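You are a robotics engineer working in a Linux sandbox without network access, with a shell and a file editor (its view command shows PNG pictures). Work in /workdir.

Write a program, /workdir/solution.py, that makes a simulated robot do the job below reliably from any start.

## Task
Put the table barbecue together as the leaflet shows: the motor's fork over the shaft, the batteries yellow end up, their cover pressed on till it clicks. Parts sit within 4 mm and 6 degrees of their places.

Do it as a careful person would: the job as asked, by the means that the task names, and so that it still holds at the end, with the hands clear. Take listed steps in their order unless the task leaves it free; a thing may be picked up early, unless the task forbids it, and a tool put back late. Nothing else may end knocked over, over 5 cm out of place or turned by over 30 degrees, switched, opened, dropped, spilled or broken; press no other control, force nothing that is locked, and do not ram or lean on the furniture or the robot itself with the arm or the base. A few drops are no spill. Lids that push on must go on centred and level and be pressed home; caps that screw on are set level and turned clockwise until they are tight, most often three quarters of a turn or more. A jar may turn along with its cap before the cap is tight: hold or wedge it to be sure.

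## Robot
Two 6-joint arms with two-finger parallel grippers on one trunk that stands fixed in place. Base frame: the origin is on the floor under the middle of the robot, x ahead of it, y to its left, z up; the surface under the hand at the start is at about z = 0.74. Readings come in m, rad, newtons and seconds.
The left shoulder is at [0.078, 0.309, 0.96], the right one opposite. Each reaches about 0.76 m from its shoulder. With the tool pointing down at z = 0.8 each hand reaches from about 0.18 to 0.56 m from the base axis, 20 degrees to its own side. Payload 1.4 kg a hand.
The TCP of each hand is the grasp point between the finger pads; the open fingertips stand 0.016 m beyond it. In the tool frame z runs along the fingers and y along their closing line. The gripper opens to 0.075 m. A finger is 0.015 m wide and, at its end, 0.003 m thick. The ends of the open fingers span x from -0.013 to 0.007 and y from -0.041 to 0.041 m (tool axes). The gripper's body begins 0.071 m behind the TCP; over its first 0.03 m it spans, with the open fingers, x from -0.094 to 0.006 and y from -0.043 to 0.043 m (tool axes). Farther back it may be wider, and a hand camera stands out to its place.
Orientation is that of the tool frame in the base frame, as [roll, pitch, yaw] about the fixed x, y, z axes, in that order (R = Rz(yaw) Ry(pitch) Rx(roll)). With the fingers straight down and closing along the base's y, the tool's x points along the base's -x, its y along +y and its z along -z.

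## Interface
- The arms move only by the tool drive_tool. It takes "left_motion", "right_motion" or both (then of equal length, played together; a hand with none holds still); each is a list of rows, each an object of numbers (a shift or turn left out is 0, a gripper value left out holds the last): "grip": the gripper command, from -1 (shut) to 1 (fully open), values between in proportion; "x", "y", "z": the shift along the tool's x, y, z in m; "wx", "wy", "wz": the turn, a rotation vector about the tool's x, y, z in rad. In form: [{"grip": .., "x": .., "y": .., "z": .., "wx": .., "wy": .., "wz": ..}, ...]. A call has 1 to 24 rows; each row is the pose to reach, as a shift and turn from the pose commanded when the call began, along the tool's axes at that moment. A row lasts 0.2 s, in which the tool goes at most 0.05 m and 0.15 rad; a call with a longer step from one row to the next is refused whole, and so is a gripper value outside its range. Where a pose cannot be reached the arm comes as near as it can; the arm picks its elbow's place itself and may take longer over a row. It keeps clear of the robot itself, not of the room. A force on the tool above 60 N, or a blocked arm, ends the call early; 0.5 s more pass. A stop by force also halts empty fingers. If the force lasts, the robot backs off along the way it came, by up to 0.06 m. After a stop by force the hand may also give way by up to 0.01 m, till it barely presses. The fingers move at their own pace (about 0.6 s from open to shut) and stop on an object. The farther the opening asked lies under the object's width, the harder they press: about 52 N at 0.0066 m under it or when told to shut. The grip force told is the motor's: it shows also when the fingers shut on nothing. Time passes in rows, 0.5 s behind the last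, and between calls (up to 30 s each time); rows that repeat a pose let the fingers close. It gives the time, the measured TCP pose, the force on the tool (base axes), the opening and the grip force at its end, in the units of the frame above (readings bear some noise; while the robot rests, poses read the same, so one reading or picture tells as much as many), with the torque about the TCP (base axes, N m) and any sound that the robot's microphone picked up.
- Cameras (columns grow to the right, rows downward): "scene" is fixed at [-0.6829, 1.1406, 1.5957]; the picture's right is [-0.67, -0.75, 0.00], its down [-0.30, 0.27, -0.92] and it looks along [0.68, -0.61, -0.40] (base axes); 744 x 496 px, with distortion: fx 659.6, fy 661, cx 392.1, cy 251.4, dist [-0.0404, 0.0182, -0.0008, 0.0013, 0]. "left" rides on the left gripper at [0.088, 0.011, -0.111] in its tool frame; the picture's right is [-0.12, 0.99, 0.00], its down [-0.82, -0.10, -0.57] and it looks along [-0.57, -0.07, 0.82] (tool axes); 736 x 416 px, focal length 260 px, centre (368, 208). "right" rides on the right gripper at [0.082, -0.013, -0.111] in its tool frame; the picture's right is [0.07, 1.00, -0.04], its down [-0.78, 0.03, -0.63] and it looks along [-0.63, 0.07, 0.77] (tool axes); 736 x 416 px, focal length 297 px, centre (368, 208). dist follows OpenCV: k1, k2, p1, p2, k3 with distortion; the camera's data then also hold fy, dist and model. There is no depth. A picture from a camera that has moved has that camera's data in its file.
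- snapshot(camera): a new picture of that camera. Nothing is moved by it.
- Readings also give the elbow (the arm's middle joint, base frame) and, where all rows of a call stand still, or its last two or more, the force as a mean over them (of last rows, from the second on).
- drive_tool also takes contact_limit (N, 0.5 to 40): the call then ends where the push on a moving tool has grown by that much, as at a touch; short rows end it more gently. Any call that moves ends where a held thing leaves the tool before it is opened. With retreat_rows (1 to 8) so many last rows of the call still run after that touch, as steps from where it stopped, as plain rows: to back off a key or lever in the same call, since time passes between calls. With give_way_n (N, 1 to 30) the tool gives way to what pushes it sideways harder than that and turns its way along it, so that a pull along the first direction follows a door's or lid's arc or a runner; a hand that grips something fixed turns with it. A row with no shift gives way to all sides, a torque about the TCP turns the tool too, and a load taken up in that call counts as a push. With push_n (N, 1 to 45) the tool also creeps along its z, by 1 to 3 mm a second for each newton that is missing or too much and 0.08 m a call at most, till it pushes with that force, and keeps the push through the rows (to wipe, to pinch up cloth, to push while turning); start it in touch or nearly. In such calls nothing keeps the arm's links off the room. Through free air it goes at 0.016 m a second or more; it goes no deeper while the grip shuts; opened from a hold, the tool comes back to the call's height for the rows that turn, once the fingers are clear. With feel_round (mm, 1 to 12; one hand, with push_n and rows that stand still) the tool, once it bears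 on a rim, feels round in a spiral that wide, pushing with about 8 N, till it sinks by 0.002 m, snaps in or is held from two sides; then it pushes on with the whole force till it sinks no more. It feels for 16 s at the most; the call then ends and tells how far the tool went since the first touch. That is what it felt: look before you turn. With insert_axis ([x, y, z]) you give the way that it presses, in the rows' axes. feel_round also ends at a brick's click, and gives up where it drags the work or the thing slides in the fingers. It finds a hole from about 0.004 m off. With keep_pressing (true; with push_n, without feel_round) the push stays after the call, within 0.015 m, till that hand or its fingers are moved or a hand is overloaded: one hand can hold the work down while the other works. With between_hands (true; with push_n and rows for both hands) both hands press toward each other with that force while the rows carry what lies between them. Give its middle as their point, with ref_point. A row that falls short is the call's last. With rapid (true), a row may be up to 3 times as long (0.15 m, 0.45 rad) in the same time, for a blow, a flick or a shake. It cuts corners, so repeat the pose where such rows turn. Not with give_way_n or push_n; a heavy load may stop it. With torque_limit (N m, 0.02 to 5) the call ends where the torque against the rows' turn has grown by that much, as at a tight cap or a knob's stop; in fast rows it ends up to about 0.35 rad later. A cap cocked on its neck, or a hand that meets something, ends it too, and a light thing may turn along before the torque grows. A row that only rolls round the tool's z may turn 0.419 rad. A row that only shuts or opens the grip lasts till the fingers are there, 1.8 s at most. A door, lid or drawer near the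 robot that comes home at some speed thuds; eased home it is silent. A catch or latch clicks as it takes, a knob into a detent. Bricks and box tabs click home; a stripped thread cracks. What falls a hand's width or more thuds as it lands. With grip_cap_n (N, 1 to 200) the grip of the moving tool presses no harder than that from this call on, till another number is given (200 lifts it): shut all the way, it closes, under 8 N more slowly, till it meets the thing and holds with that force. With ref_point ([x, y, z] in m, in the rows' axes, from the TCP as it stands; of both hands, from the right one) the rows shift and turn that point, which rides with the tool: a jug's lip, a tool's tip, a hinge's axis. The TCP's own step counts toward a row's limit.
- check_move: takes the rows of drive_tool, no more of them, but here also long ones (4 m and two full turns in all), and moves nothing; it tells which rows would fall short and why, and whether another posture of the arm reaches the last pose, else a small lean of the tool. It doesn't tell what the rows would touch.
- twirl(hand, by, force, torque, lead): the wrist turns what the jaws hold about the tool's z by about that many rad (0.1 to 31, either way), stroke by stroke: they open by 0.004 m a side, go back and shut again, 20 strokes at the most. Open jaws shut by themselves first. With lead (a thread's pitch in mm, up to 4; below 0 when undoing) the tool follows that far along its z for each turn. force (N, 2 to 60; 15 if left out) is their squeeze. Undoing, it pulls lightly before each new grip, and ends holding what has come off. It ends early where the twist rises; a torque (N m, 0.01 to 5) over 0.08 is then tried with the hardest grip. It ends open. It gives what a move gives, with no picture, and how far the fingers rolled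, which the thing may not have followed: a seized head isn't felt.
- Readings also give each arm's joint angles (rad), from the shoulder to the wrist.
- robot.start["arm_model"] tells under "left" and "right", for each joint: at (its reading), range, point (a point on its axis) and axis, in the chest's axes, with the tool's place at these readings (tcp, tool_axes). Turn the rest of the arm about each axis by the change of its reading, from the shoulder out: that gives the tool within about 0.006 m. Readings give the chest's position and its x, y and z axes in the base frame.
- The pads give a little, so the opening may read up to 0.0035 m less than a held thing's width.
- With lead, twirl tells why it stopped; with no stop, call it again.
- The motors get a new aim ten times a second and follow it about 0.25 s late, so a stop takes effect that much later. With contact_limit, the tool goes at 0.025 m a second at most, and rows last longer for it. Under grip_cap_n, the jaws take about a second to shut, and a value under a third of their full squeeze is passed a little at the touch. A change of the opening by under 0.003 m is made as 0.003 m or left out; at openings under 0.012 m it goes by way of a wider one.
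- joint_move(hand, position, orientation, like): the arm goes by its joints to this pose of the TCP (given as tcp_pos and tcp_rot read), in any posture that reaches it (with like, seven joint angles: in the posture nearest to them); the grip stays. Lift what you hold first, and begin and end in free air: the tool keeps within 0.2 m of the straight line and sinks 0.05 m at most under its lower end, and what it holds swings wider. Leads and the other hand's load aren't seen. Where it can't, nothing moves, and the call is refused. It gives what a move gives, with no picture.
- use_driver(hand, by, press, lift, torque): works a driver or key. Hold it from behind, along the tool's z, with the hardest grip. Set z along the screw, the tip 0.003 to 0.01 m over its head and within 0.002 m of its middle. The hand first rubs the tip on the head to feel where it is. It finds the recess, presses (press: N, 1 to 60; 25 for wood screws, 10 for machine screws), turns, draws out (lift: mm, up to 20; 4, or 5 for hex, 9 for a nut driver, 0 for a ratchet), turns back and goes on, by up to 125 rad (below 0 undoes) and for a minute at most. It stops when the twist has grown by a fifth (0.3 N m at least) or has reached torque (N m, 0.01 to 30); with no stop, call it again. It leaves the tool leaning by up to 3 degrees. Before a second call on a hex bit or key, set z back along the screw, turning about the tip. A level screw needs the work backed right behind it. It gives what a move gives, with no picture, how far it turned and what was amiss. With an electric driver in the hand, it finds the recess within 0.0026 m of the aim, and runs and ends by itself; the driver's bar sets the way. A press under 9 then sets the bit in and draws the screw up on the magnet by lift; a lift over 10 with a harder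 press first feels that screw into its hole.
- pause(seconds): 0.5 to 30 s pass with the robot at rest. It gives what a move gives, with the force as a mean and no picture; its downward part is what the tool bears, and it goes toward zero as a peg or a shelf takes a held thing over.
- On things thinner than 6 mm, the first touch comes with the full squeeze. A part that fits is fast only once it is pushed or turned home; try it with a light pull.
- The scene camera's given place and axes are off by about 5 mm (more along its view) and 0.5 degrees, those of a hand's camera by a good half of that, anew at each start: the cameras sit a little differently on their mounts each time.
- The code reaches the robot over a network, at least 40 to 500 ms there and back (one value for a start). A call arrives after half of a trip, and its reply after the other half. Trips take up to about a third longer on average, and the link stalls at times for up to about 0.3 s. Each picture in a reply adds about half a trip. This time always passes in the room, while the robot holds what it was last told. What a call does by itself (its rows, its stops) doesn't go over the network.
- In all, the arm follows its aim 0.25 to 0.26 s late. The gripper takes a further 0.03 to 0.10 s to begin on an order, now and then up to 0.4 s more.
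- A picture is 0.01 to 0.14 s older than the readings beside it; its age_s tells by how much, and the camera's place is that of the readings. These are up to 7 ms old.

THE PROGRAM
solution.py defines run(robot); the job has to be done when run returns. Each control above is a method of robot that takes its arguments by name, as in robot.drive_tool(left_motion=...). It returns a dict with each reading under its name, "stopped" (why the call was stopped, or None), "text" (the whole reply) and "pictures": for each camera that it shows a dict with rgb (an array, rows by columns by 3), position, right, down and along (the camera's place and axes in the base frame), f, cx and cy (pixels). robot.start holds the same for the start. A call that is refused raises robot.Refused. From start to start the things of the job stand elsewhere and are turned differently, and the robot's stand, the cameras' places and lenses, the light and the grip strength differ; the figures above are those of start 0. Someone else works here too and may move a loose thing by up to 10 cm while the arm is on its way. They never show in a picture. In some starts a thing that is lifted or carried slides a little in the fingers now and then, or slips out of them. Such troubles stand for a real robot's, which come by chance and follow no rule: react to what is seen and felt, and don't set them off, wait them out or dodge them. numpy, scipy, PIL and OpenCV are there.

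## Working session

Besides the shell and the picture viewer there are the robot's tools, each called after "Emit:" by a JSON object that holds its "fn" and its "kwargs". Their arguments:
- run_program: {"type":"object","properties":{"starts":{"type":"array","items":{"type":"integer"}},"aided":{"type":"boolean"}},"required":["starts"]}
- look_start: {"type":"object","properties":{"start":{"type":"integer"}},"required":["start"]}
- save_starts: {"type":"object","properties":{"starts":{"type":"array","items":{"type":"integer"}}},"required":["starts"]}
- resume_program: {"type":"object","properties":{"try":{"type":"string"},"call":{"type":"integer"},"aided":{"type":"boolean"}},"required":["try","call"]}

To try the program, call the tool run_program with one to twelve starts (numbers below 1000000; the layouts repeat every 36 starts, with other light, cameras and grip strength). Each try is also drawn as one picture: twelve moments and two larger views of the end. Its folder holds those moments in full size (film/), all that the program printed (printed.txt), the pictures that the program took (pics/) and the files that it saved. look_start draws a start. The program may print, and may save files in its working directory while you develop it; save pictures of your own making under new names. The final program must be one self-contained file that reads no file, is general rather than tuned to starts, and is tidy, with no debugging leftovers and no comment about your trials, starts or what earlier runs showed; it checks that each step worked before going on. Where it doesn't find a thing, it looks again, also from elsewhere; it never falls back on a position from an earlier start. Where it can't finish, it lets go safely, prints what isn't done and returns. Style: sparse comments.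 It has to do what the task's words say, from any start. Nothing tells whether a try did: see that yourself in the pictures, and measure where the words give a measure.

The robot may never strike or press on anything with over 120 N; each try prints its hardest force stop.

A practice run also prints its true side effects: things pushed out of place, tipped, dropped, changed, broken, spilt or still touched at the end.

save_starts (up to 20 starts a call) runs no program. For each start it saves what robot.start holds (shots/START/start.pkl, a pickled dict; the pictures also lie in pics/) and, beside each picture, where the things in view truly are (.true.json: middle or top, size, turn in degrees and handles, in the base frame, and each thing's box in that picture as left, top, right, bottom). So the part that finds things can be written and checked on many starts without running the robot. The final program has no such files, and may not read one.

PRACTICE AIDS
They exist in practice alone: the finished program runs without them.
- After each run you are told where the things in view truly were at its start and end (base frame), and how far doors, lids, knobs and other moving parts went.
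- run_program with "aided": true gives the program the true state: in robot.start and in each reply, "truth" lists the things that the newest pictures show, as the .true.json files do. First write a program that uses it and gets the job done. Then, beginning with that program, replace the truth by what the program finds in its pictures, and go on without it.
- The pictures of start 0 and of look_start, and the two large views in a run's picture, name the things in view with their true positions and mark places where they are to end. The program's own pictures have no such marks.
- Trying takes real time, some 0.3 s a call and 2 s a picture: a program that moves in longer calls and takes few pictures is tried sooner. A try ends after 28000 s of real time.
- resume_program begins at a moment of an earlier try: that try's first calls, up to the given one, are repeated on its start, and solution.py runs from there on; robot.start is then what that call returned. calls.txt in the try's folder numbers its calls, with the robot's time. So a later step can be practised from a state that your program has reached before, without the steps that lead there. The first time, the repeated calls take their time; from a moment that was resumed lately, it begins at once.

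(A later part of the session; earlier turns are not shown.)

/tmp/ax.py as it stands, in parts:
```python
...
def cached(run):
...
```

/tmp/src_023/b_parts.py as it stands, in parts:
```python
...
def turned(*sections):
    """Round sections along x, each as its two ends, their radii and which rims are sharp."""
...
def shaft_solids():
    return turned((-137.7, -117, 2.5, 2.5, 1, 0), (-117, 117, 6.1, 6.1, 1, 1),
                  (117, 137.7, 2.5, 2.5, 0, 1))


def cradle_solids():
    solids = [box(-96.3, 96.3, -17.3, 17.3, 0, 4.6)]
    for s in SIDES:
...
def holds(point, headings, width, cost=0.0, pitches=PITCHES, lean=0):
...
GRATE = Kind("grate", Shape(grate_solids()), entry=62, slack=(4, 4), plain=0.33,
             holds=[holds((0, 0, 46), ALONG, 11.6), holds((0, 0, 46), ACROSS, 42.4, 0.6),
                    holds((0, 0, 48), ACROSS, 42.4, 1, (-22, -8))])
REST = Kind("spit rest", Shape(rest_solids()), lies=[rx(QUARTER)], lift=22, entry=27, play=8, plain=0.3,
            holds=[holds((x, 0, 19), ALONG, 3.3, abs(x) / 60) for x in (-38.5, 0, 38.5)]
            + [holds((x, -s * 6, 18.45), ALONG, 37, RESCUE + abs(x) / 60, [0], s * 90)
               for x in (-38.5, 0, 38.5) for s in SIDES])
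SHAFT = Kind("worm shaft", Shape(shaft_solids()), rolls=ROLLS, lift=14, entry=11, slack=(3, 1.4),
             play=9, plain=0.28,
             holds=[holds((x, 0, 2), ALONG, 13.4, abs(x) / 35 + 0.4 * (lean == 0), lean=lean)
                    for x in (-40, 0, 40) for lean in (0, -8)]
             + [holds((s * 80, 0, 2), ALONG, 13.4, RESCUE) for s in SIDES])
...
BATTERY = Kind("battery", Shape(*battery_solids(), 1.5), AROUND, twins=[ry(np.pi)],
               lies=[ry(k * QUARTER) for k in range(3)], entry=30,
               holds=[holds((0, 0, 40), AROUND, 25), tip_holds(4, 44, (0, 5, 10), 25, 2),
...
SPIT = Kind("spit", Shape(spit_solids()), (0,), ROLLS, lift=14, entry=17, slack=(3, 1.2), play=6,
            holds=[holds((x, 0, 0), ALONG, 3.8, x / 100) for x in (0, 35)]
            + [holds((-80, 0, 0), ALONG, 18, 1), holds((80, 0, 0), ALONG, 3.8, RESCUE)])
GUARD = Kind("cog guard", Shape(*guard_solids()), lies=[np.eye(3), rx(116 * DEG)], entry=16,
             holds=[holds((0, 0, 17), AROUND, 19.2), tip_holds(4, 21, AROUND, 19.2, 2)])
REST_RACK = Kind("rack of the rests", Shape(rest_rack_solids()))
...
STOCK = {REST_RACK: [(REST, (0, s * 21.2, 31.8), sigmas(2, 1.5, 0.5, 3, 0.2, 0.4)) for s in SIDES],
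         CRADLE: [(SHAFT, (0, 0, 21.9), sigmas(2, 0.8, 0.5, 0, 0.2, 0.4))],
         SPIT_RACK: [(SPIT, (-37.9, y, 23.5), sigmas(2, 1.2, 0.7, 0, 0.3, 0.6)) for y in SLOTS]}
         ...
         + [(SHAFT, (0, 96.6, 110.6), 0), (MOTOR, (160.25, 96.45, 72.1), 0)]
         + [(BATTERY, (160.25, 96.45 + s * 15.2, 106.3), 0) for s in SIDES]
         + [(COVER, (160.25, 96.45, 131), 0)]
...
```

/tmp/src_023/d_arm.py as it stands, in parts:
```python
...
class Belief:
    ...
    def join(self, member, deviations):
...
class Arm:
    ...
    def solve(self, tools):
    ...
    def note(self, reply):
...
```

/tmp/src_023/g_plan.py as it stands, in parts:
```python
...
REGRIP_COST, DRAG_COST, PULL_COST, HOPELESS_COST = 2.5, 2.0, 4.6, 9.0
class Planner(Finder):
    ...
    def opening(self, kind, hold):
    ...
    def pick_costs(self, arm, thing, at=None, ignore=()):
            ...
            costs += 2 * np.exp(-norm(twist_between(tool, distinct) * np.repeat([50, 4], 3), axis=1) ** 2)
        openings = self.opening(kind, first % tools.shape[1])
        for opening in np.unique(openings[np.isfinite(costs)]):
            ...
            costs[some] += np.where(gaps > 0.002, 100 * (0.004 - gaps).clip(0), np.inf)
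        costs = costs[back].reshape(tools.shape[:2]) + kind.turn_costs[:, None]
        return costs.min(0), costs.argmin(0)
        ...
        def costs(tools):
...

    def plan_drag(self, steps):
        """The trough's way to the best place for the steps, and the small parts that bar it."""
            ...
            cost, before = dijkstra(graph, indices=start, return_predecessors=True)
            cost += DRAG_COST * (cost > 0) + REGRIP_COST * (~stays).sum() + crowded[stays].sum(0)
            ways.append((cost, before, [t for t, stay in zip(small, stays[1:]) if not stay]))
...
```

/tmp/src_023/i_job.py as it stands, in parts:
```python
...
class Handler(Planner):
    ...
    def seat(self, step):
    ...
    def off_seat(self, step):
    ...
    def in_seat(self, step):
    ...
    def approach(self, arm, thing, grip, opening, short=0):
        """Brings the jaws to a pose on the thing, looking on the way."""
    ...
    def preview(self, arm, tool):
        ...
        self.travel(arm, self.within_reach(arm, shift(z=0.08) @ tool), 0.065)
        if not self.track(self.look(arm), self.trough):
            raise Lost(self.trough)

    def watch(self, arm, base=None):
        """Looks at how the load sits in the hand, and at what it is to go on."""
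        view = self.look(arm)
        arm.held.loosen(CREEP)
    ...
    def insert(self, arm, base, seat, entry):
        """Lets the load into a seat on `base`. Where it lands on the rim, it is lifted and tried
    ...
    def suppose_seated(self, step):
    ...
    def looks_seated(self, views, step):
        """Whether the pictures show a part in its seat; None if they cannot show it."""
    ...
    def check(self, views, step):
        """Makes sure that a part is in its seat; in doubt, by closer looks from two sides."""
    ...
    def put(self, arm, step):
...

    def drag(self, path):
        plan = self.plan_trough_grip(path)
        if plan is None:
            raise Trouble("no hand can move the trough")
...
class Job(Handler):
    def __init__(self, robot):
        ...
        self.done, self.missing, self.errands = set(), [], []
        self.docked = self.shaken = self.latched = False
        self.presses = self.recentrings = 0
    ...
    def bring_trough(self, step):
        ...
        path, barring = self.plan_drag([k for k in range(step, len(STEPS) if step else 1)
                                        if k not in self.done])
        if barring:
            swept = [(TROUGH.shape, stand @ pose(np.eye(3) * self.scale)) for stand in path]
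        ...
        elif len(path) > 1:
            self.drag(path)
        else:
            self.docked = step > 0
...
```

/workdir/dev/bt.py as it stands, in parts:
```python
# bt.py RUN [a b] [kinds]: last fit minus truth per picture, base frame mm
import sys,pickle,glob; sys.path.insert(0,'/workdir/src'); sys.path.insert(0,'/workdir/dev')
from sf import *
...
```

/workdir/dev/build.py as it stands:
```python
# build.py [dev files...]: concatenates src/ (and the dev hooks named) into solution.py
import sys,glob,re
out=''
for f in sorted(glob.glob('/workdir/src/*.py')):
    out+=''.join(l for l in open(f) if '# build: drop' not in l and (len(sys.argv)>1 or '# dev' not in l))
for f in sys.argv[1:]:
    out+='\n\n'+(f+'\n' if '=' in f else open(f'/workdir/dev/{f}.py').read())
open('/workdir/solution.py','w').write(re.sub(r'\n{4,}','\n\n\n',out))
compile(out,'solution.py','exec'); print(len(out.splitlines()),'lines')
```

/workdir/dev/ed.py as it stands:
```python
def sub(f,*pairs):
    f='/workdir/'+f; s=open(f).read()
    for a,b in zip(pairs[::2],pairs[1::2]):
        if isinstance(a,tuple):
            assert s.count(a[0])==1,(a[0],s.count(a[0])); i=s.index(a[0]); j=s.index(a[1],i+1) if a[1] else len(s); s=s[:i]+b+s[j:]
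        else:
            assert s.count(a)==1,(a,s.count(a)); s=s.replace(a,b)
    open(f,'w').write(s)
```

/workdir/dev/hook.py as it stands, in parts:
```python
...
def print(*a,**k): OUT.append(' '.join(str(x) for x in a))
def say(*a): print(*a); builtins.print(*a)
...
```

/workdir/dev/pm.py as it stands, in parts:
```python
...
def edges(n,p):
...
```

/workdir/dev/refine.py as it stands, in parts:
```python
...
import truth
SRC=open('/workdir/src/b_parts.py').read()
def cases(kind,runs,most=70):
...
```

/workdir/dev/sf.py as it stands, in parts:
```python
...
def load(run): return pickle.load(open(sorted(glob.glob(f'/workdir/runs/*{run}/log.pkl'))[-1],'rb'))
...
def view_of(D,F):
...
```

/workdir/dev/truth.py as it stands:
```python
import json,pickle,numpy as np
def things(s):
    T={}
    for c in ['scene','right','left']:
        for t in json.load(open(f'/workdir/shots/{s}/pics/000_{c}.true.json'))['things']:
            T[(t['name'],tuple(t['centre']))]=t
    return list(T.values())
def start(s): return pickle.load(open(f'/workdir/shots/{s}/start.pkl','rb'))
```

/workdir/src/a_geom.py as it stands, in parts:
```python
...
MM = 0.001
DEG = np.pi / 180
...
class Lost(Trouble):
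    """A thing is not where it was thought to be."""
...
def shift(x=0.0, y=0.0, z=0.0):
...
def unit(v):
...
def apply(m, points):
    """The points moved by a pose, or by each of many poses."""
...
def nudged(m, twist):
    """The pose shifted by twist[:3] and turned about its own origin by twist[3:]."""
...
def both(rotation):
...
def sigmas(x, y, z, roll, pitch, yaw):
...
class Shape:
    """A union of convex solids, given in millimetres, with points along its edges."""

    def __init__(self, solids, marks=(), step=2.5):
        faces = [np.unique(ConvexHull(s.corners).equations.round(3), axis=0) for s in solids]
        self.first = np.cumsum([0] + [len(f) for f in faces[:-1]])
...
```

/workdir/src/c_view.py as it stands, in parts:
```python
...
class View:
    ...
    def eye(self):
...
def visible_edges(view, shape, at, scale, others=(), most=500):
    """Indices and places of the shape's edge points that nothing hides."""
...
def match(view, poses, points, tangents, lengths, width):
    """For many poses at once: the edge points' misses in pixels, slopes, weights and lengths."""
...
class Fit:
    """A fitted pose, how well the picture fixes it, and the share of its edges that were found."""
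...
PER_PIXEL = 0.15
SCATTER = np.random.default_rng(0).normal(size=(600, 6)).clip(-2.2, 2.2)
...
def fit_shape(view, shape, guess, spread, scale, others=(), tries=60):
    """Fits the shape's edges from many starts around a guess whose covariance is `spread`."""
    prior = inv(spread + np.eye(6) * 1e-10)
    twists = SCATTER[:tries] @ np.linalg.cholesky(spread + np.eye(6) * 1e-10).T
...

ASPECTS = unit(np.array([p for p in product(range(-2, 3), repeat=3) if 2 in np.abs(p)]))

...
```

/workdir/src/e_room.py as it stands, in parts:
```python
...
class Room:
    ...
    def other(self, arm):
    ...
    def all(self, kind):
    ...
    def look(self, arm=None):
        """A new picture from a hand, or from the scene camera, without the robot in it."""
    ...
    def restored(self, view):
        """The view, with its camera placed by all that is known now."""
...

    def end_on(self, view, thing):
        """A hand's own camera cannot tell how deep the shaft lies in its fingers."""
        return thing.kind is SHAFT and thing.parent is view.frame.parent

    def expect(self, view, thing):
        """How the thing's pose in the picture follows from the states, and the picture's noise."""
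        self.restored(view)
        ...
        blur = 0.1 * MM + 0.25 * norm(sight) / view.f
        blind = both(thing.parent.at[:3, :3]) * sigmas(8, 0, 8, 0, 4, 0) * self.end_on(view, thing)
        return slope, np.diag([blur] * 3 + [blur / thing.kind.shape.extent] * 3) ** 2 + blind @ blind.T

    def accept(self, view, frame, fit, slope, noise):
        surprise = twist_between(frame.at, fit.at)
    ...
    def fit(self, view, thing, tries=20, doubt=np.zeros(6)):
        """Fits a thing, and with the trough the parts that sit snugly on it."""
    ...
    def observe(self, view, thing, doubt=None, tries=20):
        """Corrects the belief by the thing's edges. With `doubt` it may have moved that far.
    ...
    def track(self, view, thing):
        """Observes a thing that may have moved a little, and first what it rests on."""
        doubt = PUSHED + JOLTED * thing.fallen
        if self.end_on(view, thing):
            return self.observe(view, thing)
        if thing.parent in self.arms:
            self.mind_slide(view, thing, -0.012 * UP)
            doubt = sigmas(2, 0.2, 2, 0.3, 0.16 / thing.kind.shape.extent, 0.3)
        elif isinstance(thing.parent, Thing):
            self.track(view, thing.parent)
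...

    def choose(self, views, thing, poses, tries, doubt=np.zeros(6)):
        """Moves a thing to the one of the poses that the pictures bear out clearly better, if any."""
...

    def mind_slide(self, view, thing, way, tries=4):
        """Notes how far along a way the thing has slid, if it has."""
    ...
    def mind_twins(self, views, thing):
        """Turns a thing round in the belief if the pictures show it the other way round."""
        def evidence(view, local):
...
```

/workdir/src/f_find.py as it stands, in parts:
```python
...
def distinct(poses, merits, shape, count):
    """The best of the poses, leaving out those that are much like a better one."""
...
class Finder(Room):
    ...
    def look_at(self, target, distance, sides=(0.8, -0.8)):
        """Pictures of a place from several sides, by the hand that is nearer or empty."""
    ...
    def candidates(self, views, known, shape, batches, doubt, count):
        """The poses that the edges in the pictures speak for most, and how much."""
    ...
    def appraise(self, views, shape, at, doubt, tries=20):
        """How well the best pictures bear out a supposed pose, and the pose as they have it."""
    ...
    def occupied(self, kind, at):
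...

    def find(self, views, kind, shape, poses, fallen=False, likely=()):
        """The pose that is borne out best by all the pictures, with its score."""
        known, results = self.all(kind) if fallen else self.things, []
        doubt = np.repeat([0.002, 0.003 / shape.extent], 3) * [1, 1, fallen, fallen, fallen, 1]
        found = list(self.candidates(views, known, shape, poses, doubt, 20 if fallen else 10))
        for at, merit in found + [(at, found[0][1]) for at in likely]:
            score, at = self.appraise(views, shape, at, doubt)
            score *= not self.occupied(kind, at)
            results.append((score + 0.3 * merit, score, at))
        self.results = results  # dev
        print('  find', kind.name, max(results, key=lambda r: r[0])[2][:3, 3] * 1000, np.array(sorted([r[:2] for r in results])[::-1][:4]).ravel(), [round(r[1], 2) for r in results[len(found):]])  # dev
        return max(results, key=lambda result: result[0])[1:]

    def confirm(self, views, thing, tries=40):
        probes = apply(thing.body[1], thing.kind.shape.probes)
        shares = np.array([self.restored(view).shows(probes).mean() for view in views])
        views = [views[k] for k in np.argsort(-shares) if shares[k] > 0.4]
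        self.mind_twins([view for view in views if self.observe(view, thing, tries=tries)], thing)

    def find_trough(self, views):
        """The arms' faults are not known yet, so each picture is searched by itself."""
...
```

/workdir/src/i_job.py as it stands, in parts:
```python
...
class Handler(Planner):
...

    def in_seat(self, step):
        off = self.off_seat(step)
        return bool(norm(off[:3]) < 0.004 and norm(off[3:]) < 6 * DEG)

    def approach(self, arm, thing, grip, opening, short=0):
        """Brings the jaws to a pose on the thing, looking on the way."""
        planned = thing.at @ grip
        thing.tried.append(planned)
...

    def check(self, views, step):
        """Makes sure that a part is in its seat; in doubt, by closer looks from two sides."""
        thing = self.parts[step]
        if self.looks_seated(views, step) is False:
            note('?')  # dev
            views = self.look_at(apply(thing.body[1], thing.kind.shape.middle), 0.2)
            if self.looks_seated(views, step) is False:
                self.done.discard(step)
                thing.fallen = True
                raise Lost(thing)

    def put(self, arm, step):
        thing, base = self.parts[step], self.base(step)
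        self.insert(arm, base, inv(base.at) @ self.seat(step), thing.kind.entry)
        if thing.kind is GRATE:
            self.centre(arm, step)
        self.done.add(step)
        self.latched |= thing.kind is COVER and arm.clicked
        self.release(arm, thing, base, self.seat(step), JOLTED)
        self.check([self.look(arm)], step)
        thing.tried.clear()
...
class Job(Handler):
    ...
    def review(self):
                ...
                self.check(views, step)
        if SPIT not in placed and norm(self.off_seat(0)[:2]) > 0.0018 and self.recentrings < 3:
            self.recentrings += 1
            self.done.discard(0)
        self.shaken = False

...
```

```bash
cd /workdir && cat > /tmp/e.py <<'E'
import sys; sys.path.insert(0,'/workdir/dev')
from ed import sub
sub('src/b_parts.py','15.2, 106.3), 0)','15.2, 107.6), 0)','for k in range(3)], entry=30,','for k in range(3)], entry=29.5,')
sub('src/e_room.py',
('    def end_on(','    def expect('),'''    def end_on(self, view, thing):
        """Whether this is the shaft as seen along its length from close by."""
        return (thing.kind is SHAFT and abs(self.restored(view).camera[:3, 0] @ thing.at[:3, 0]) < 0.3
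                and norm(np.cross(thing.at[:3, 3] - view.eye, thing.at[:3, 0])) < 0.22)

''',
('        blind = both(thing.parent.at','        return slope, np.diag'),'''        blind = np.zeros((6, 1))
        if thing.kind is SHAFT:  # its beaded outline does not tell how far off it is
            axis = thing.at[:3, 0]
            across = unit(np.cross(sight, axis))
            blind = block_diag(np.c_[0.07 * sight, 0.012 * axis * self.end_on(view, thing)],
                               0.08 * across[:, None])
''',
'''        if self.end_on(view, thing):
            return self.observe(view, thing)
        if thing.parent in self.arms:
''','''        if thing.parent in self.arms:
            if self.end_on(view, thing):
                return self.observe(view, thing)
''')
sub('src/f_find.py',
('        self.mind_twins([view for view in views if self.observe','    def find_trough'),'''        views = [view for view in views if self.observe(view, thing, tries=tries)]
        self.mind_twins(views, thing)
        for part in self.things * (thing.kind in STOCK):
            if part.parent is thing:
                self.choose(views[:7], part, part.at @ shift(np.arange(-21, 22, 6) * MM), 6)
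                for view in views[:7]:
                    self.observe(view, part)
                print('  racked', part.kind.name, part.local[:3, 3] / MM / self.scale)  # dev

''',
('    def find(self, views','    def confirm('),'''    def find(self, views, kind, shape, poses, fallen=False, likely=()):
        """The pose that is borne out best by all the pictures, with its score. The farther it is
        from the likely ones, the less that counts."""
        known, results = self.all(kind) if fallen else self.things, []
        doubt = np.repeat([0.002, 0.003 / shape.extent], 3) * [1, 1, fallen, fallen, fallen, 1]
        found = list(self.candidates(views, known, shape, poses, doubt, 20 if fallen else 10))
        for at, merit in found + [(at, found[0][1]) for at in likely]:
            score, at = self.appraise(views, shape, at, doubt)
            away = min((norm(at[:3, 3] - other[:3, 3]) for other in likely), default=0.15)
            score = (score - 0.25 * (away - 0.15)) * (not self.occupied(kind, at))
            results.append((score + 0.3 * merit, score, at))
        self.results = results  # dev
        print('  find', kind.name, max(results, key=lambda r: r[0])[2][:3, 3] * 1000, np.array(sorted([r[:2] for r in results])[::-1][:4]).ravel(), np.array([r[1] for r in results[len(found):]]))  # dev
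        return max(results, key=lambda result: result[0])[1:]

''')
sub('src/g_plan.py',
('        openings = self.opening(kind, first','        costs = costs[back]'),'''        holds = first % tools.shape[1]
        widths = kind.holds.widths[holds] * self.scale
        for width in np.unique(widths[np.isfinite(costs)]):
            some = np.isfinite(costs) & (widths == width)
            there = distinct[some]
            angles = arm.solve(np.array([there, there @ shift(z=-0.04), shift(z=lift) @ there]))[0]
            clearance = partial(self.clearance, arm, ignore=[thing] if real else ignore)
            gaps = clearance(angles, self.opening(kind, holds[some][0])).min(0)
            if real:
                gaps = np.minimum(gaps, clearance(angles[0], width + 0.004) + 0.001)
            costs[some] += np.where(gaps > 0.002, 100 * (0.004 - gaps).clip(0), np.inf)
''')
sub('src/i_job.py',
('    def in_seat(','    def approach('),'''    def in_seat(self, step):
        """Whether a part is in its seat, anywhere within the play that it has there."""
        off = np.abs(self.off_seat(step))
        off[:2] = (off[:2] - self.parts[step].kind.slack).clip(0)
        return bool(norm(off[:3]) < 0.0033 and norm(off[3:]) < 6 * DEG)

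''',
('    def check(','    def put('),'''    def check(self, views, step):
        """Makes sure that a part is in its seat; in doubt, by closer looks from more and more sides.
        The grate has so much play that it is seated anew if it has strayed."""
        thing, closer = self.parts[step], []
        middle = apply(self.seat(step), thing.kind.shape.middle * self.scale)
        for sides in ((0.8, -0.8), (-1.6, 0, 1.6), ()):
            if self.looks_seated(views, step) is not False:
                break
            if not sides:
                self.done.discard(step)
                thing.fallen = True
                raise Lost(thing)
            note('?')  # dev
            self.suppose_seated(step)
            views = closer = closer + self.look_at(middle, 0.2, sides)
        if thing.kind is GRATE and norm(self.off_seat(step)[:2]) > 0.0018 + 0.0004 * self.recentrings:
            self.recentrings += 1
            self.done.discard(step)

''',
('        if SPIT not in placed and norm','        self.shaken = False'),'')
E
python /tmp/e.py && grep -n "ignore=" src/g_plan.py | head -20; grep -n "def pick_costs" -A24 /tmp/src_023/g_plan.py | grep ignore
```

```text
41:    def pick_costs(self, arm, thing, at=None, ignore=()):
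57:            clearance = partial(self.clearance, arm, ignore=[thing] if real else ignore)
86:                                  ignore=self.riders() + [self.parts[step]])
185:            gaps = self.clearance(arm, arm.solve(tools)[0], 0.024, ignore=[self.parts[step]])
208:            gaps = self.clearance(arm, arm.solve(tools)[0], WIDEST, ignore=[thing])
313:                self.pick_costs(arm, self.parts[step], ignore=riders)[0], regrip) for arm in self.arms]))
339:                free = (spare > 0.025) & (self.clearance(arm, angles, 0.02, ignore=riders) > 0.012)
41:    def pick_costs(self, arm, thing, at=None, ignore=()):
57-                                  ignore=ignore if real else [thing]).min(0)
```

```bash
cd /workdir && cat > /tmp/e.py <<'E'
import sys; sys.path.insert(0,'/workdir/dev')
from ed import sub
sub('src/g_plan.py',
('            clearance = partial(self.clearance','            costs[some] += np.where(gaps > 0.002, 100'),'''            gaps = self.clearance(arm, angles, self.opening(kind, holds[some][0]),
                                  ignore=ignore if real else [thing]).min(0)
            if real:
                shut = self.clearance(arm, angles[0], width + 0.004, ignore=[thing, *ignore])
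                gaps = np.minimum(gaps, shut + 0.001)
''')
E
python /tmp/e.py && cat > /tmp/ax2.py <<'E'
import sys; sys.path.insert(0,'/tmp')
from ax import *
for run in sys.argv[1:]:
    job,V,true=cached(run); t0=time.time(); OUT.clear()
    for k in STOCK: job.confirm(V,job.all(k)[0])
    g=np.mean([job.all(k)[0].at[:3,3]-true.all(k)[0].at[:3,3] for k in (GUARD,REST_RACK)],0)
    t=job.all(SHAFT)[0]; tt=apply(inv(t.at),true.all(SHAFT)[0].at[:3,3]+g)/MM
    say(run,tt.round(1),[round(float(t.local[0,3]/MM/job.scale),1) for t in job.things if t.kind in(SHAFT,REST,SPIT)],round(time.time()-t0))
E
python /tmp/ax2.py 020_start27 020_start29 020_start4 022_start1 022_start18 022_start6 023_start39 023_start42 023_start47 023_start44 023_start45
```

```text
020_start27 [ 2.6 -0.2 -0.2] [-37.0, -36.9, -37.2, -38.0, -37.3, -37.5, -0.0, -0.0, -2.2] 6
020_start29 [-0.9 -0.1 -0.1] [-37.7, -37.2, -37.4, -37.5, -37.6, -37.3, -0.2, -0.1, 0.3] 7
020_start4 [-0.3  1.9  0.1] [-37.1, -37.7, -37.8, -38.0, -37.8, -37.5, 0.3, 0.2, 0.0] 6
022_start1 [ 0.5 -0.5 -0. ] [-37.7, -37.7, -37.7, -37.7, -37.8, -37.5, -0.3, -0.1, -0.0] 5
022_start18 [-4.1  0.7  0. ] [-37.3, -37.4, -37.2, -37.4, -37.2, -37.3, 0.1, -0.0, 3.1] 8
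022_start6 [-1.5  0.9 -0. ] [-37.2, -37.5, -37.5, -37.6, -37.8, -37.6, 0.1, -0.0, 14.9] 8
023_start39 [-0.2  0.8 -0.1] [-37.5, -37.6, -37.5, -37.7, -37.8, -37.5, -0.5, -0.3, -0.1] 6
023_start42 [-1.4  0.7 -0. ] [-37.6, -37.6, -38.0, -37.9, -37.8, -37.9, -0.5, -0.3, 15.1] 8
023_start47 [-0.8  0.1  0.2] [-37.2, -37.3, -37.6, -37.6, -37.9, -37.7, -0.2, -0.0, 1.0] 7
023_start44 [ 0.5  0.2 -0.1] [-37.5, -37.2, -37.3, -37.4, -37.8, -37.3, 0.0, 0.0, -0.2] 6
023_start45 [-5.5  2.  -0.2] [-37.2, -37.2, -37.4, -37.4, -37.5, -37.1, 0.4, 4.8, 3.2] 5
```

```bash
cd /workdir && cat > /tmp/e.py <<'E'
import sys; sys.path.insert(0,'/workdir/dev')
from ed import sub
sub('src/e_room.py',
('    def choose(','    def mind_slide('),'''    def evidence(self, views, thing, poses, tries, doubt=np.zeros(6)):
        """How well the pictures bear out each of some poses of a thing."""
        before, gains = thing.local, []
        for thing.local in inv(thing.parent.at) @ poses:
            gains.append(sum(self.fit(view, thing, tries, doubt).evidence for view in views))
        thing.local = before
        print('  slide', np.array(gains).round())  # dev
        return np.array(gains)

    def choose(self, views, thing, poses, tries, doubt=np.zeros(6)):
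        """Moves a thing to the one of the poses that the pictures bear out clearly better, if any."""
        choices = inv(thing.parent.at) @ [thing.at, *poses]
        gains = self.evidence(views, thing, [thing.at, *poses], tries, doubt)
        gains[0] += 12 + 0.05 * abs(gains[0])
        thing.local = choices[gains.argmax()]
        return gains.argmax()

    def mind_offset(self, views, thing):
        """Notes how far a long part lies from the middle of its rack."""
        offsets = np.arange(-24, 25, 4) * MM
        gains = self.evidence(views, thing, thing.at @ shift(offsets), 10) + 25 * (offsets == 0)
        thing.local = thing.local @ shift(np.average(offsets, weights=np.exp((gains - gains.max()) / 20)))

''')
sub('src/f_find.py',
('                self.choose(views[:7]',"                print('  racked'"),'''                self.mind_offset(views[:8], part)
''')
E
python /tmp/e.py && python /tmp/ax2.py 020_start27 020_start29 020_start4 022_start1 022_start18 022_start6 023_start39 023_start42 023_start47 023_start44 023_start45
```

```text
020_start27 [ 1.9 -0.2 -0.1] [-37.8, -37.6, -37.5, -37.6, -37.4, -37.6, -1.0, -0.8, -1.5] 8
020_start29 [ 0.3  0.2 -0.1] [-37.3, -37.2, -37.2, -36.9, -37.4, -37.2, 0.3, 0.3, -1.3] 9
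020_start4 [-1.1  2.2  0.1] [-36.4, -37.2, -37.8, -37.7, -37.5, -37.4, 1.3, -0.1, 0.9] 8
022_start1 [ 0.4 -1.2 -0.1] [-37.9, -37.4, -37.2, -37.7, -37.4, -37.2, -0.0, -0.1, 0.0] 7
022_start18 [ 5.2  1.1 -0. ] [-37.6, -37.1, -37.4, -38.0, -37.6, -37.9, 0.4, 0.0, -6.3] 10
022_start6 [-2.3  1.6 -0.1] [-36.8, -37.1, -37.2, -37.2, -37.3, -37.5, 0.0, -0.6, 15.6] 11
023_start39 [-2.1  1.6 -0.1] [-36.9, -37.5, -37.4, -37.9, -37.7, -37.6, -0.0, 0.6, 1.7] 8
023_start42 [ 0.3  0.9 -0.1] [-37.6, -37.5, -37.4, -37.5, -37.5, -37.7, -0.6, 0.6, 13.4] 10
023_start47 [-0.3 -0.1 -0. ] [-37.7, -37.8, -37.4, -37.7, -38.0, -38.0, 0.4, 0.1, 0.6] 10
023_start44 [ 1.8 -0.2 -0. ] [-37.5, -37.7, -38.1, -37.7, -37.7, -37.6, 0.0, 1.1, -1.5] 8
023_start45 [0.8 2.  0. ] [-36.7, -37.0, -36.7, -36.2, -37.1, -36.5, 5.0, 5.2, -3.4] 6
```

```bash
cd /workdir && cat > /tmp/e.py <<'E'
import sys; sys.path.insert(0,'/workdir/dev')
from ed import sub
sub('src/a_geom.py',
'''    """A union of convex solids, given in millimetres, with points along its edges."""

    def __init__(self, solids, marks=(), step=2.5):
''','''    """A union of convex solids, given in millimetres, with points along its edges. Its round
    solids may look thicker or thinner by the share `ragged`."""

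    def __init__(self, solids, marks=(), step=2.5, ragged=0.0):
        self.ragged = ragged
''')
sub('src/b_parts.py','Shape(shaft_solids())','Shape(shaft_solids(), ragged=0.08)',
('    return turned((-137.7, -117,','def cradle_solids'),'''    return turned((-137.7, -117, 2.5, 2.5, 1, 0), (-117, -113.5, 5.4, 6.05, 1, 0),
                  (-113.5, 113.5, 6.05, 6.05, 0, 0), (113.5, 117, 6.05, 5.4, 0, 1),
                  (117, 137.7, 2.5, 2.5, 0, 1))


''')
sub('src/c_view.py',
('    prior = inv(spread + np.eye(6) * 1e-10)','ASPECTS ='),'''    spread = spread + np.eye(6) * 1e-10
    prior = block_diag(inv(spread), 1)  # a seventh value swells the round solids
    twists = np.c_[SCATTER[:tries] @ np.linalg.cholesky(spread).T, np.zeros(tries)]
    stages = [(130, (5, 4, 3, 2, 1.5)), (300, (1.5, 1.2, 1)), (700, (1, 0.8, 0.7, 0.7))]
    at = guess
    for (most, widths), keep in zip(stages, (max(4, tries // 8), 1, 1)):
        index, points, lengths = visible_edges(view, shape, at, scale, others, most)
        if len(index) < 8:
            return Fit(guess)
        swell = shape.ragged * (points - shape.points[index] * scale)
        for width in widths:
            poses = nudged(guess, twists[:, :6])
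            miss, slope, weight, length = match(view, poses, points + twists[:, 6:, None] * swell,
                                                shape.tangent[index], lengths, width)
            slope = np.dstack([slope, (slope[..., :3] @ poses[:, :3, :3] * swell).sum(-1)])
            weighted = (slope * (weight * length * PER_PIXEL / max(1, width) ** 2)[..., None])
            information = weighted.mT @ slope
            pull = (weighted * miss[..., None]).sum(1)
            score = (weight * length).sum(1) / length.sum(1)
            merit = (score * np.clip(np.median(length.sum(1)) / 12, 12, 60)
                     - 0.25 * ((twists @ prior) * twists).sum(1))
            twists = twists + np.linalg.solve(information + prior,
                                              (pull - twists @ prior)[..., None])[..., 0]
        order = np.argsort(-merit)[:keep]
        best = order[0]
        twists, at = twists[order], poses[best]
    known = np.c_[information[best], pull[best]]
    known = known[:6] - np.outer(known[:6, 6], known[6]) / (known[6, 6] + 1)
    return Fit(at, known[:, :6], known[:, 7], score[best], length[best].sum())


''')
sub('src/e_room.py',
('    def end_on(','    def expect('),'',
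('        blind = np.zeros((6, 1))','    def accept('),'''        return slope, np.diag([blur] * 3 + [blur / thing.kind.shape.extent] * 3) ** 2

''',
'            if self.end_on(view, thing):\n','            if thing.kind is SHAFT:  # seen along its length, it does not show a slide\n')
E
python /tmp/e.py && sed -i 's/for k in STOCK: job.confirm(V,job.all(k)\[0\])/job.observe=lambda *a,**k:True; [job.confirm(V,job.all(k)[0]) for k in STOCK]/' /tmp/ax2.py && python /tmp/ax2.py 020_start27 020_start29 020_start4 022_start1 022_start18 022_start6 023_start39 023_start42 023_start47 023_start44 023_start45
cat > /tmp/sb2.py <<'E'
import sys; sys.path.insert(0,'/workdir/dev')
from sf import *
for run in sys.argv[1:]:
    D=load(run); o=[]; pics=sorted({F['pic'] for F in D['fits'] if F['kind']=='worm shaft'})[:2]
    for p in pics:
        F=[F for F in D['fits'] if F['pic']==p and F['kind']=='worm shaft'][0]; v,O=view_of(D,F)
        C=[a for n,a in F['others'] if 'cradle' in n][0]@shift(z=.0219*F['scale']); sg=np.sign(C[:3,0]@F['camera'][:3,2])
        e=both(C[:3,:3])*sigmas(2.5,.8,.5,0,.2,.4)
        f=fit_shape(v,SHAFT.shape,C,e@e.T,F['scale'],O,20); d=(inv(C)@f.at)[:3,3]/MM
        o.append(f'{f.score:.2f} ax {d[0]*sg:.1f} y {d[1]:.1f} z {d[2]:.1f} sd {np.sqrt(C[:3,0]@inv(f.information+inv(e@e.T+1e-10*np.eye(6)))[:3,:3]@C[:3,0])/MM:.1f}')
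    print(run,' | '.join(o))
E
python /tmp/sb2.py 023_start39 023_start44 023_start45 023_start46 023_start47 023_start42 020_start29 020_start4 022_start1 022_start18 022_start6
```

```text
020_start27 [ 0.8 -0.3 -0.1] [-37.9, -37.6, -37.3, -37.7, -37.5, -37.8, -1.1, -1.2, -0.5] 8
020_start29 [-1.1  0.1 -0.1] [-37.3, -37.2, -37.0, -36.6, -37.2, -37.1, 0.4, 0.4, 0.0] 9
020_start4 [-1.3  2.2  0.1] [-36.4, -37.3, -37.8, -37.7, -37.3, -37.4, 1.2, -0.1, 1.1] 8
022_start1 [ 1.7 -1.2 -0.1] [-37.8, -37.4, -37.3, -37.7, -37.4, -37.1, -0.1, -0.2, -1.4] 7
022_start18 [-0.9  1.1 -0. ] [-37.6, -37.3, -37.5, -38.1, -37.9, -38.2, 0.5, 0.0, -0.2] 11
022_start6 [-1.3  1.6 -0.1] [-36.9, -37.2, -37.1, -37.2, -37.1, -37.5, 0.2, -0.6, 14.6] 12
023_start39 [ 0.5  1.5 -0.1] [-37.1, -37.5, -37.4, -38.0, -37.7, -37.4, -0.4, 1.1, -0.8] 9
023_start42 [-0.3  1.  -0.1] [-37.5, -37.5, -37.4, -37.5, -37.5, -37.8, -0.7, -0.2, 14.0] 10
023_start47 [-0.2 -0.1 -0. ] [-37.7, -37.8, -37.4, -37.8, -37.9, -37.9, 0.5, 0.1, 0.4] 11
023_start44 [ 1.8 -0.2 -0. ] [-37.6, -37.6, -38.1, -37.8, -37.7, -37.6, 0.2, 0.0, -1.6] 9
023_start45 [-3.3  2.   0. ] [-36.8, -36.9, -36.8, -36.1, -37.0, -36.4, 4.8, 5.3, 0.6] 8
023_start39 0.65 ax -0.5 y 1.1 z -0.1 sd 1.4 | 0.63 ax -0.4 y 1.1 z -0.1 sd 1.4
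023_start44 0.61 ax -1.0 y -0.6 z -0.1 sd 1.7 | 0.61 ax -1.0 y -0.4 z -0.1 sd 1.8
023_start45 0.62 ax -1.3 y 0.3 z -0.1 sd 1.7 | 0.60 ax -0.9 y 1.0 z 0.0 sd 1.8
023_start46 0.72 ax -0.9 y -0.3 z -0.0 sd 1.8 | 0.66 ax -0.9 y -0.3 z -0.1 sd 1.9
023_start47 0.71 ax -1.4 y 0.4 z -0.1 sd 1.3 | 0.64 ax -1.2 y 0.5 z -0.1 sd 1.4
023_start42 0.58 ax -0.1 y 0.4 z -0.0 sd 2.4 | 0.61 ax 0.0 y 0.3 z -0.0 sd 2.5
020_start29 
020_start4 
022_start1 
022_start18 
022_start6 0.68 ax -0.3 y 0.3 z -0.0 sd 2.1 | 0.63 ax -0.1 y 0.2 z -0.0 sd 2.3
```

```bash
cd /workdir && sed -i 's/-113.5, 5.4, 6.05/-113.5, 5, 6.05/; s/117, 6.05, 5.4, 0, 1/117, 6.05, 5, 0, 1/' src/b_parts.py && sed -i 's/+ 25 \* (offsets == 0)/+ 40 * (offsets == 0)/' src/e_room.py && python /tmp/sb2.py 023_start39 023_start44 023_start45 023_start46 023_start47; python - <<'E'
import sys; sys.path.insert(0,'/workdir/dev')
from ed import sub
sub('src/g_plan.py','def plan_drag(self, steps):','def plan_drag(self, steps, reluctance):',
'cost += DRAG_COST * (cost > 0) +','cost += reluctance * (cost > 0) +')
sub('src/i_job.py','''                                        if k not in self.done])
''','''                                        if k not in self.done], DRAG_COST * (1 + 2 * self.arrived))
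''',
'''            self.drag(path)
''','''            self.arrived = self.drag(path) and step > 0
''',
'''    def drag(self, path):
''','''    def drag(self, path):
        """Slides the trough along a way as far as one grip takes it; tells whether to its end."""
''',
'''        if not self.track(self.look(arm), self.trough):
            raise Lost(self.trough)


# ---''','''        if not self.track(self.look(arm), self.trough):
            raise Lost(self.trough)
        return reach == len(path)


# ---''',
'self.docked = self.shaken = self.latched = False','self.arrived = self.docked = self.shaken = self.latched = False')
E
cat dev/mock.py | head -70; python dev/mock.py 5,9; python dev/build.py hook r0
```

```text
023_start39 0.65 ax -0.0 y 1.1 z -0.1 sd 1.4 | 0.61 ax 0.1 y 1.1 z -0.1 sd 1.4
023_start44 0.62 ax -0.6 y -0.7 z -0.1 sd 1.8 | 0.61 ax -0.6 y -0.5 z -0.1 sd 1.8
023_start45 0.64 ax -0.9 y 0.3 z -0.1 sd 1.7 | 0.59 ax -0.5 y 1.0 z 0.0 sd 1.8
023_start46 0.70 ax -0.7 y -0.3 z -0.0 sd 1.8 | 0.68 ax -0.6 y -0.2 z -0.0 sd 1.9
023_start47 0.72 ax -1.1 y 0.4 z -0.1 sd 1.3 | 0.64 ax -0.8 y 0.5 z -0.1 sd 1.4
# kinematic mock: runs the planning of the whole job on true layouts. mock.py 0,1,2 [seed for displaced things]
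import re,sys,time,glob,pickle,builtins,traceback,os
os.environ['OMP_NUM_THREADS']=os.environ['OPENBLAS_NUM_THREADS']='1'
sys.path.insert(0,'/workdir/dev')
import truth
for f in sorted(glob.glob('/workdir/src/*.py'))+['/workdir/dev/hook.py']:
    exec(compile(''.join(l if '# build: drop' not in l else '\n' for l in open(f)),f,'exec'))
LEAF=pickle.load(open('/workdir/dev/leaf.pkl','rb'))
class Mock:
    class Refused(Exception): pass
    def __init__(s,n): s.start=truth.start(n); s.r={k:v for k,v in s.start.items() if k!='pictures'}; s.r.update(stopped=None,text=''); s.rows=0; s.gap=1; s.gw=0
    def put(s,side,M): s.r[side+'_tcp_pos']=M[:3,3].tolist(); s.r[side+'_tcp_rot']=Rotation.from_matrix(M[:3,:3]).as_euler('xyz').tolist()
    def drive_tool(s,**k):
        for arm in s.job.arms:
            side=arm.side; rows=k.get(side+'_motion')
            if not rows: continue
            M=pose(Rotation.from_euler('xyz',s.r[side+'_tcp_rot']).as_matrix(),s.r[side+'_tcp_pos'])
            P=M@nudged(np.eye(4),np.array([[0]*6]+[[r[c] for c in('x','y','z','wx','wy','wz')] for r in rows],float)); d=twist_between(P[:-1],P[1:])
            assert norm(d[:,:3],axis=1).max()<.05 and norm(d[:,3:],axis=1).max()<.15,d
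            sp=arm.joints_for(P)[1].min()
            if sp<0: EV.append(f'REACH{sp:.2f}')
            s.put(side,P[-1]); s.rows+=len(rows)+3
            if 'grip' in rows[0]: s.r[side+'_gripper_width']=max(s.gw,(rows[0]['grip']+1)/2*.075)
        return dict(s.r,heard='click')
    def joint_move(s,**k): return dict(s.r)
EV=[]
class MJob(Job):
    def look(s,arm=None): return None
    def track(s,v,t): return True
    def mind_twins(s,v,t): pass
    def mind_slide(s,*a): pass
    def mind_jolt(s,*a): pass
    def observe(s,*a): return True
    def take_stock(s): pass
    def take_in(s,e):
        EV.append(f'<{e}>'); super().take_in(e); s.bad=getattr(s,'bad',0)+1
        if s.bad>2: raise Trouble('')
    def grasp(s,arm,t,h):
        s.robot.gw=t.kind.holds.widths[h]*s.scale
        EV.append(f"{t.kind.name.split()[-1][:2]}{arm.side[0].upper()}{round(np.degrees(np.arccos(-(t.at[:3,:3]@t.kind.holds.axes[h])[2,2].clip(-1,1))))}"+'*'*int(t.kind.holds.rows[h,6]>1.1))
        super().grasp(arm,t,h); s.robot.gw=0
    def set_down(s,*a,**k): super().set_down(*a,**k); EV[-1]='('+EV[-1]+')'
    def drag(s,p):
        super().drag(p); t=s.trough.at; EV[-1]=f'[{EV[-1]} {t[0,3]:.2f},{t[1,3]:.2f},{yaw_of(t)/DEG:.0f}]'
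        if 0 in s.done: s.parts[0].local=s.seat_on_trough(0)@shift(.003,.002)
def setup(n):
    m=Mock(n); job=m.job=MJob(m); T={'leaflet':LEAF[n%36]}
    for t in truth.things(n): T.setdefault(t['name'].split()[-1],[]).append(t)
    from_truth(job,T); assign(job); return job
def displace(job,t,rng):
    o=footprint(t.kind.shape.probes*job.scale); fm=job.free_map([x.body for x in job.things if not x.rides_on(t)])
    for _ in range(200):
        a=rng.uniform(0,6.28); d=rng.uniform(.05,.1); M=shift(d*np.cos(a),d*np.sin(a))@t.at@pose(rz(rng.uniform(-.3,.3)))
        if least_on(fm,M[None],o)[0]>.01 and M[0,3]>.22: t.local=inv(job.table.at)@M; return
if __name__=='__main__':
    V=os.environ.get('V')
    if not V: say=print
    for n in (range(36) if sys.argv[1]=='all' else range(0,36,2) if sys.argv[1]=='even' else range(1,36,2) if sys.argv[1]=='odd' else map(int,sys.argv[1].split(','))):
        t0=time.time(); EV.clear()
        try:
            job=setup(n); step=0
            if len(sys.argv)>2: displace(job,job.trough,np.random.default_rng([n,int(sys.argv[2])])); job.mark_table()
            job.work()
        except Trouble as e: EV.append(f'FAIL {e}')
        except Exception: EV.append(traceback.format_exc()[-600:])
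        builtins.print(n,f'{time.time()-t0:.0f}s',re.sub(r'(sp[LR]\d+ ){6}','SP ',' '.join(EV)),flush=True)
5 39s grL40 [trL10 0.41,0.01,174] 
    self.advance(min(set(range(len(STEPS))) - self.done))
    ~~~~~~~~~~~~^^^^^^^^^^^^^^^^^^^^^^^^^^^^^^^^^^^^^^^^^
  File "/workdir/src/i_job.py", line 364, in advance
    if (step and not self.docked or easiest > HOPELESS_COST) and self.bring_trough(step):
                                                                 ~~~~~~~~~~~~~~~~~^^^^^^
  File "/workdir/src/i_job.py", line 338, in bring_trough
    if k not in self.done], DRAG_COST * (1 + 2 * self.arrived))
                                             ~~^~~~~~~~~~~~~~
TypeError: unsupported operand type(s) for *: 'int' and 'NoneType'

9 46s grL40 [trR0 0.39,-0.03,-131] 
    self.advance(min(set(range(len(STEPS))) - self.done))
    ~~~~~~~~~~~~^^^^^^^^^^^^^^^^^^^^^^^^^^^^^^^^^^^^^^^^^
  File "/workdir/src/i_job.py", line 364, in advance
    if (step and not self.docked or easiest > HOPELESS_COST) and self.bring_trough(step):
                                                                 ~~~~~~~~~~~~~~~~~^^^^^^
  File "/workdir/src/i_job.py", line 338, in bring_trough
    if k not in self.done], DRAG_COST * (1 + 2 * self.arrived))
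                                             ~~^~~~~~~~~~~~~~
TypeError: unsupported operand type(s) for *: 'int' and 'NoneType'

2607 lines
```

```bash
cd /workdir && python - <<'E'
import sys; sys.path.insert(0,'/workdir/dev')
from ed import sub
sub('dev/mock.py','        super().drag(p); t=','        r=super().drag(p); t=','@shift(.003,.002)\n','@shift(.003,.002)\n        return r\n')
E
(python dev/mock.py 5 &  python dev/mock.py 9; wait); python dev/build.py hook r0; ls runs | sed 's/.*start//' | awk '{print $1%36}' | sort -n | uniq -c | awk '{printf "%s:%s ",$2,$1}'
```

```text
5 84s grL40 [trL10 0.41,0.01,174] grL10 reR10 reR40 shR8 moL10 baR0 baR47 coR30 SP guR10
9 97s grL40 [trR0 0.39,-0.03,-131] grR10 reR10 reR10 shR21 moR0 baR0 baR0 coR30 SP guR20
2607 lines
0:1 1:6 2:3 3:1 4:1 5:1 6:2 7:1 8:2 9:3 10:3 11:2 12:1 13:2 14:1 16:1 17:1 18:2 19:2 20:2 22:1 25:1 26:1 27:3 29:1 33:1 
```

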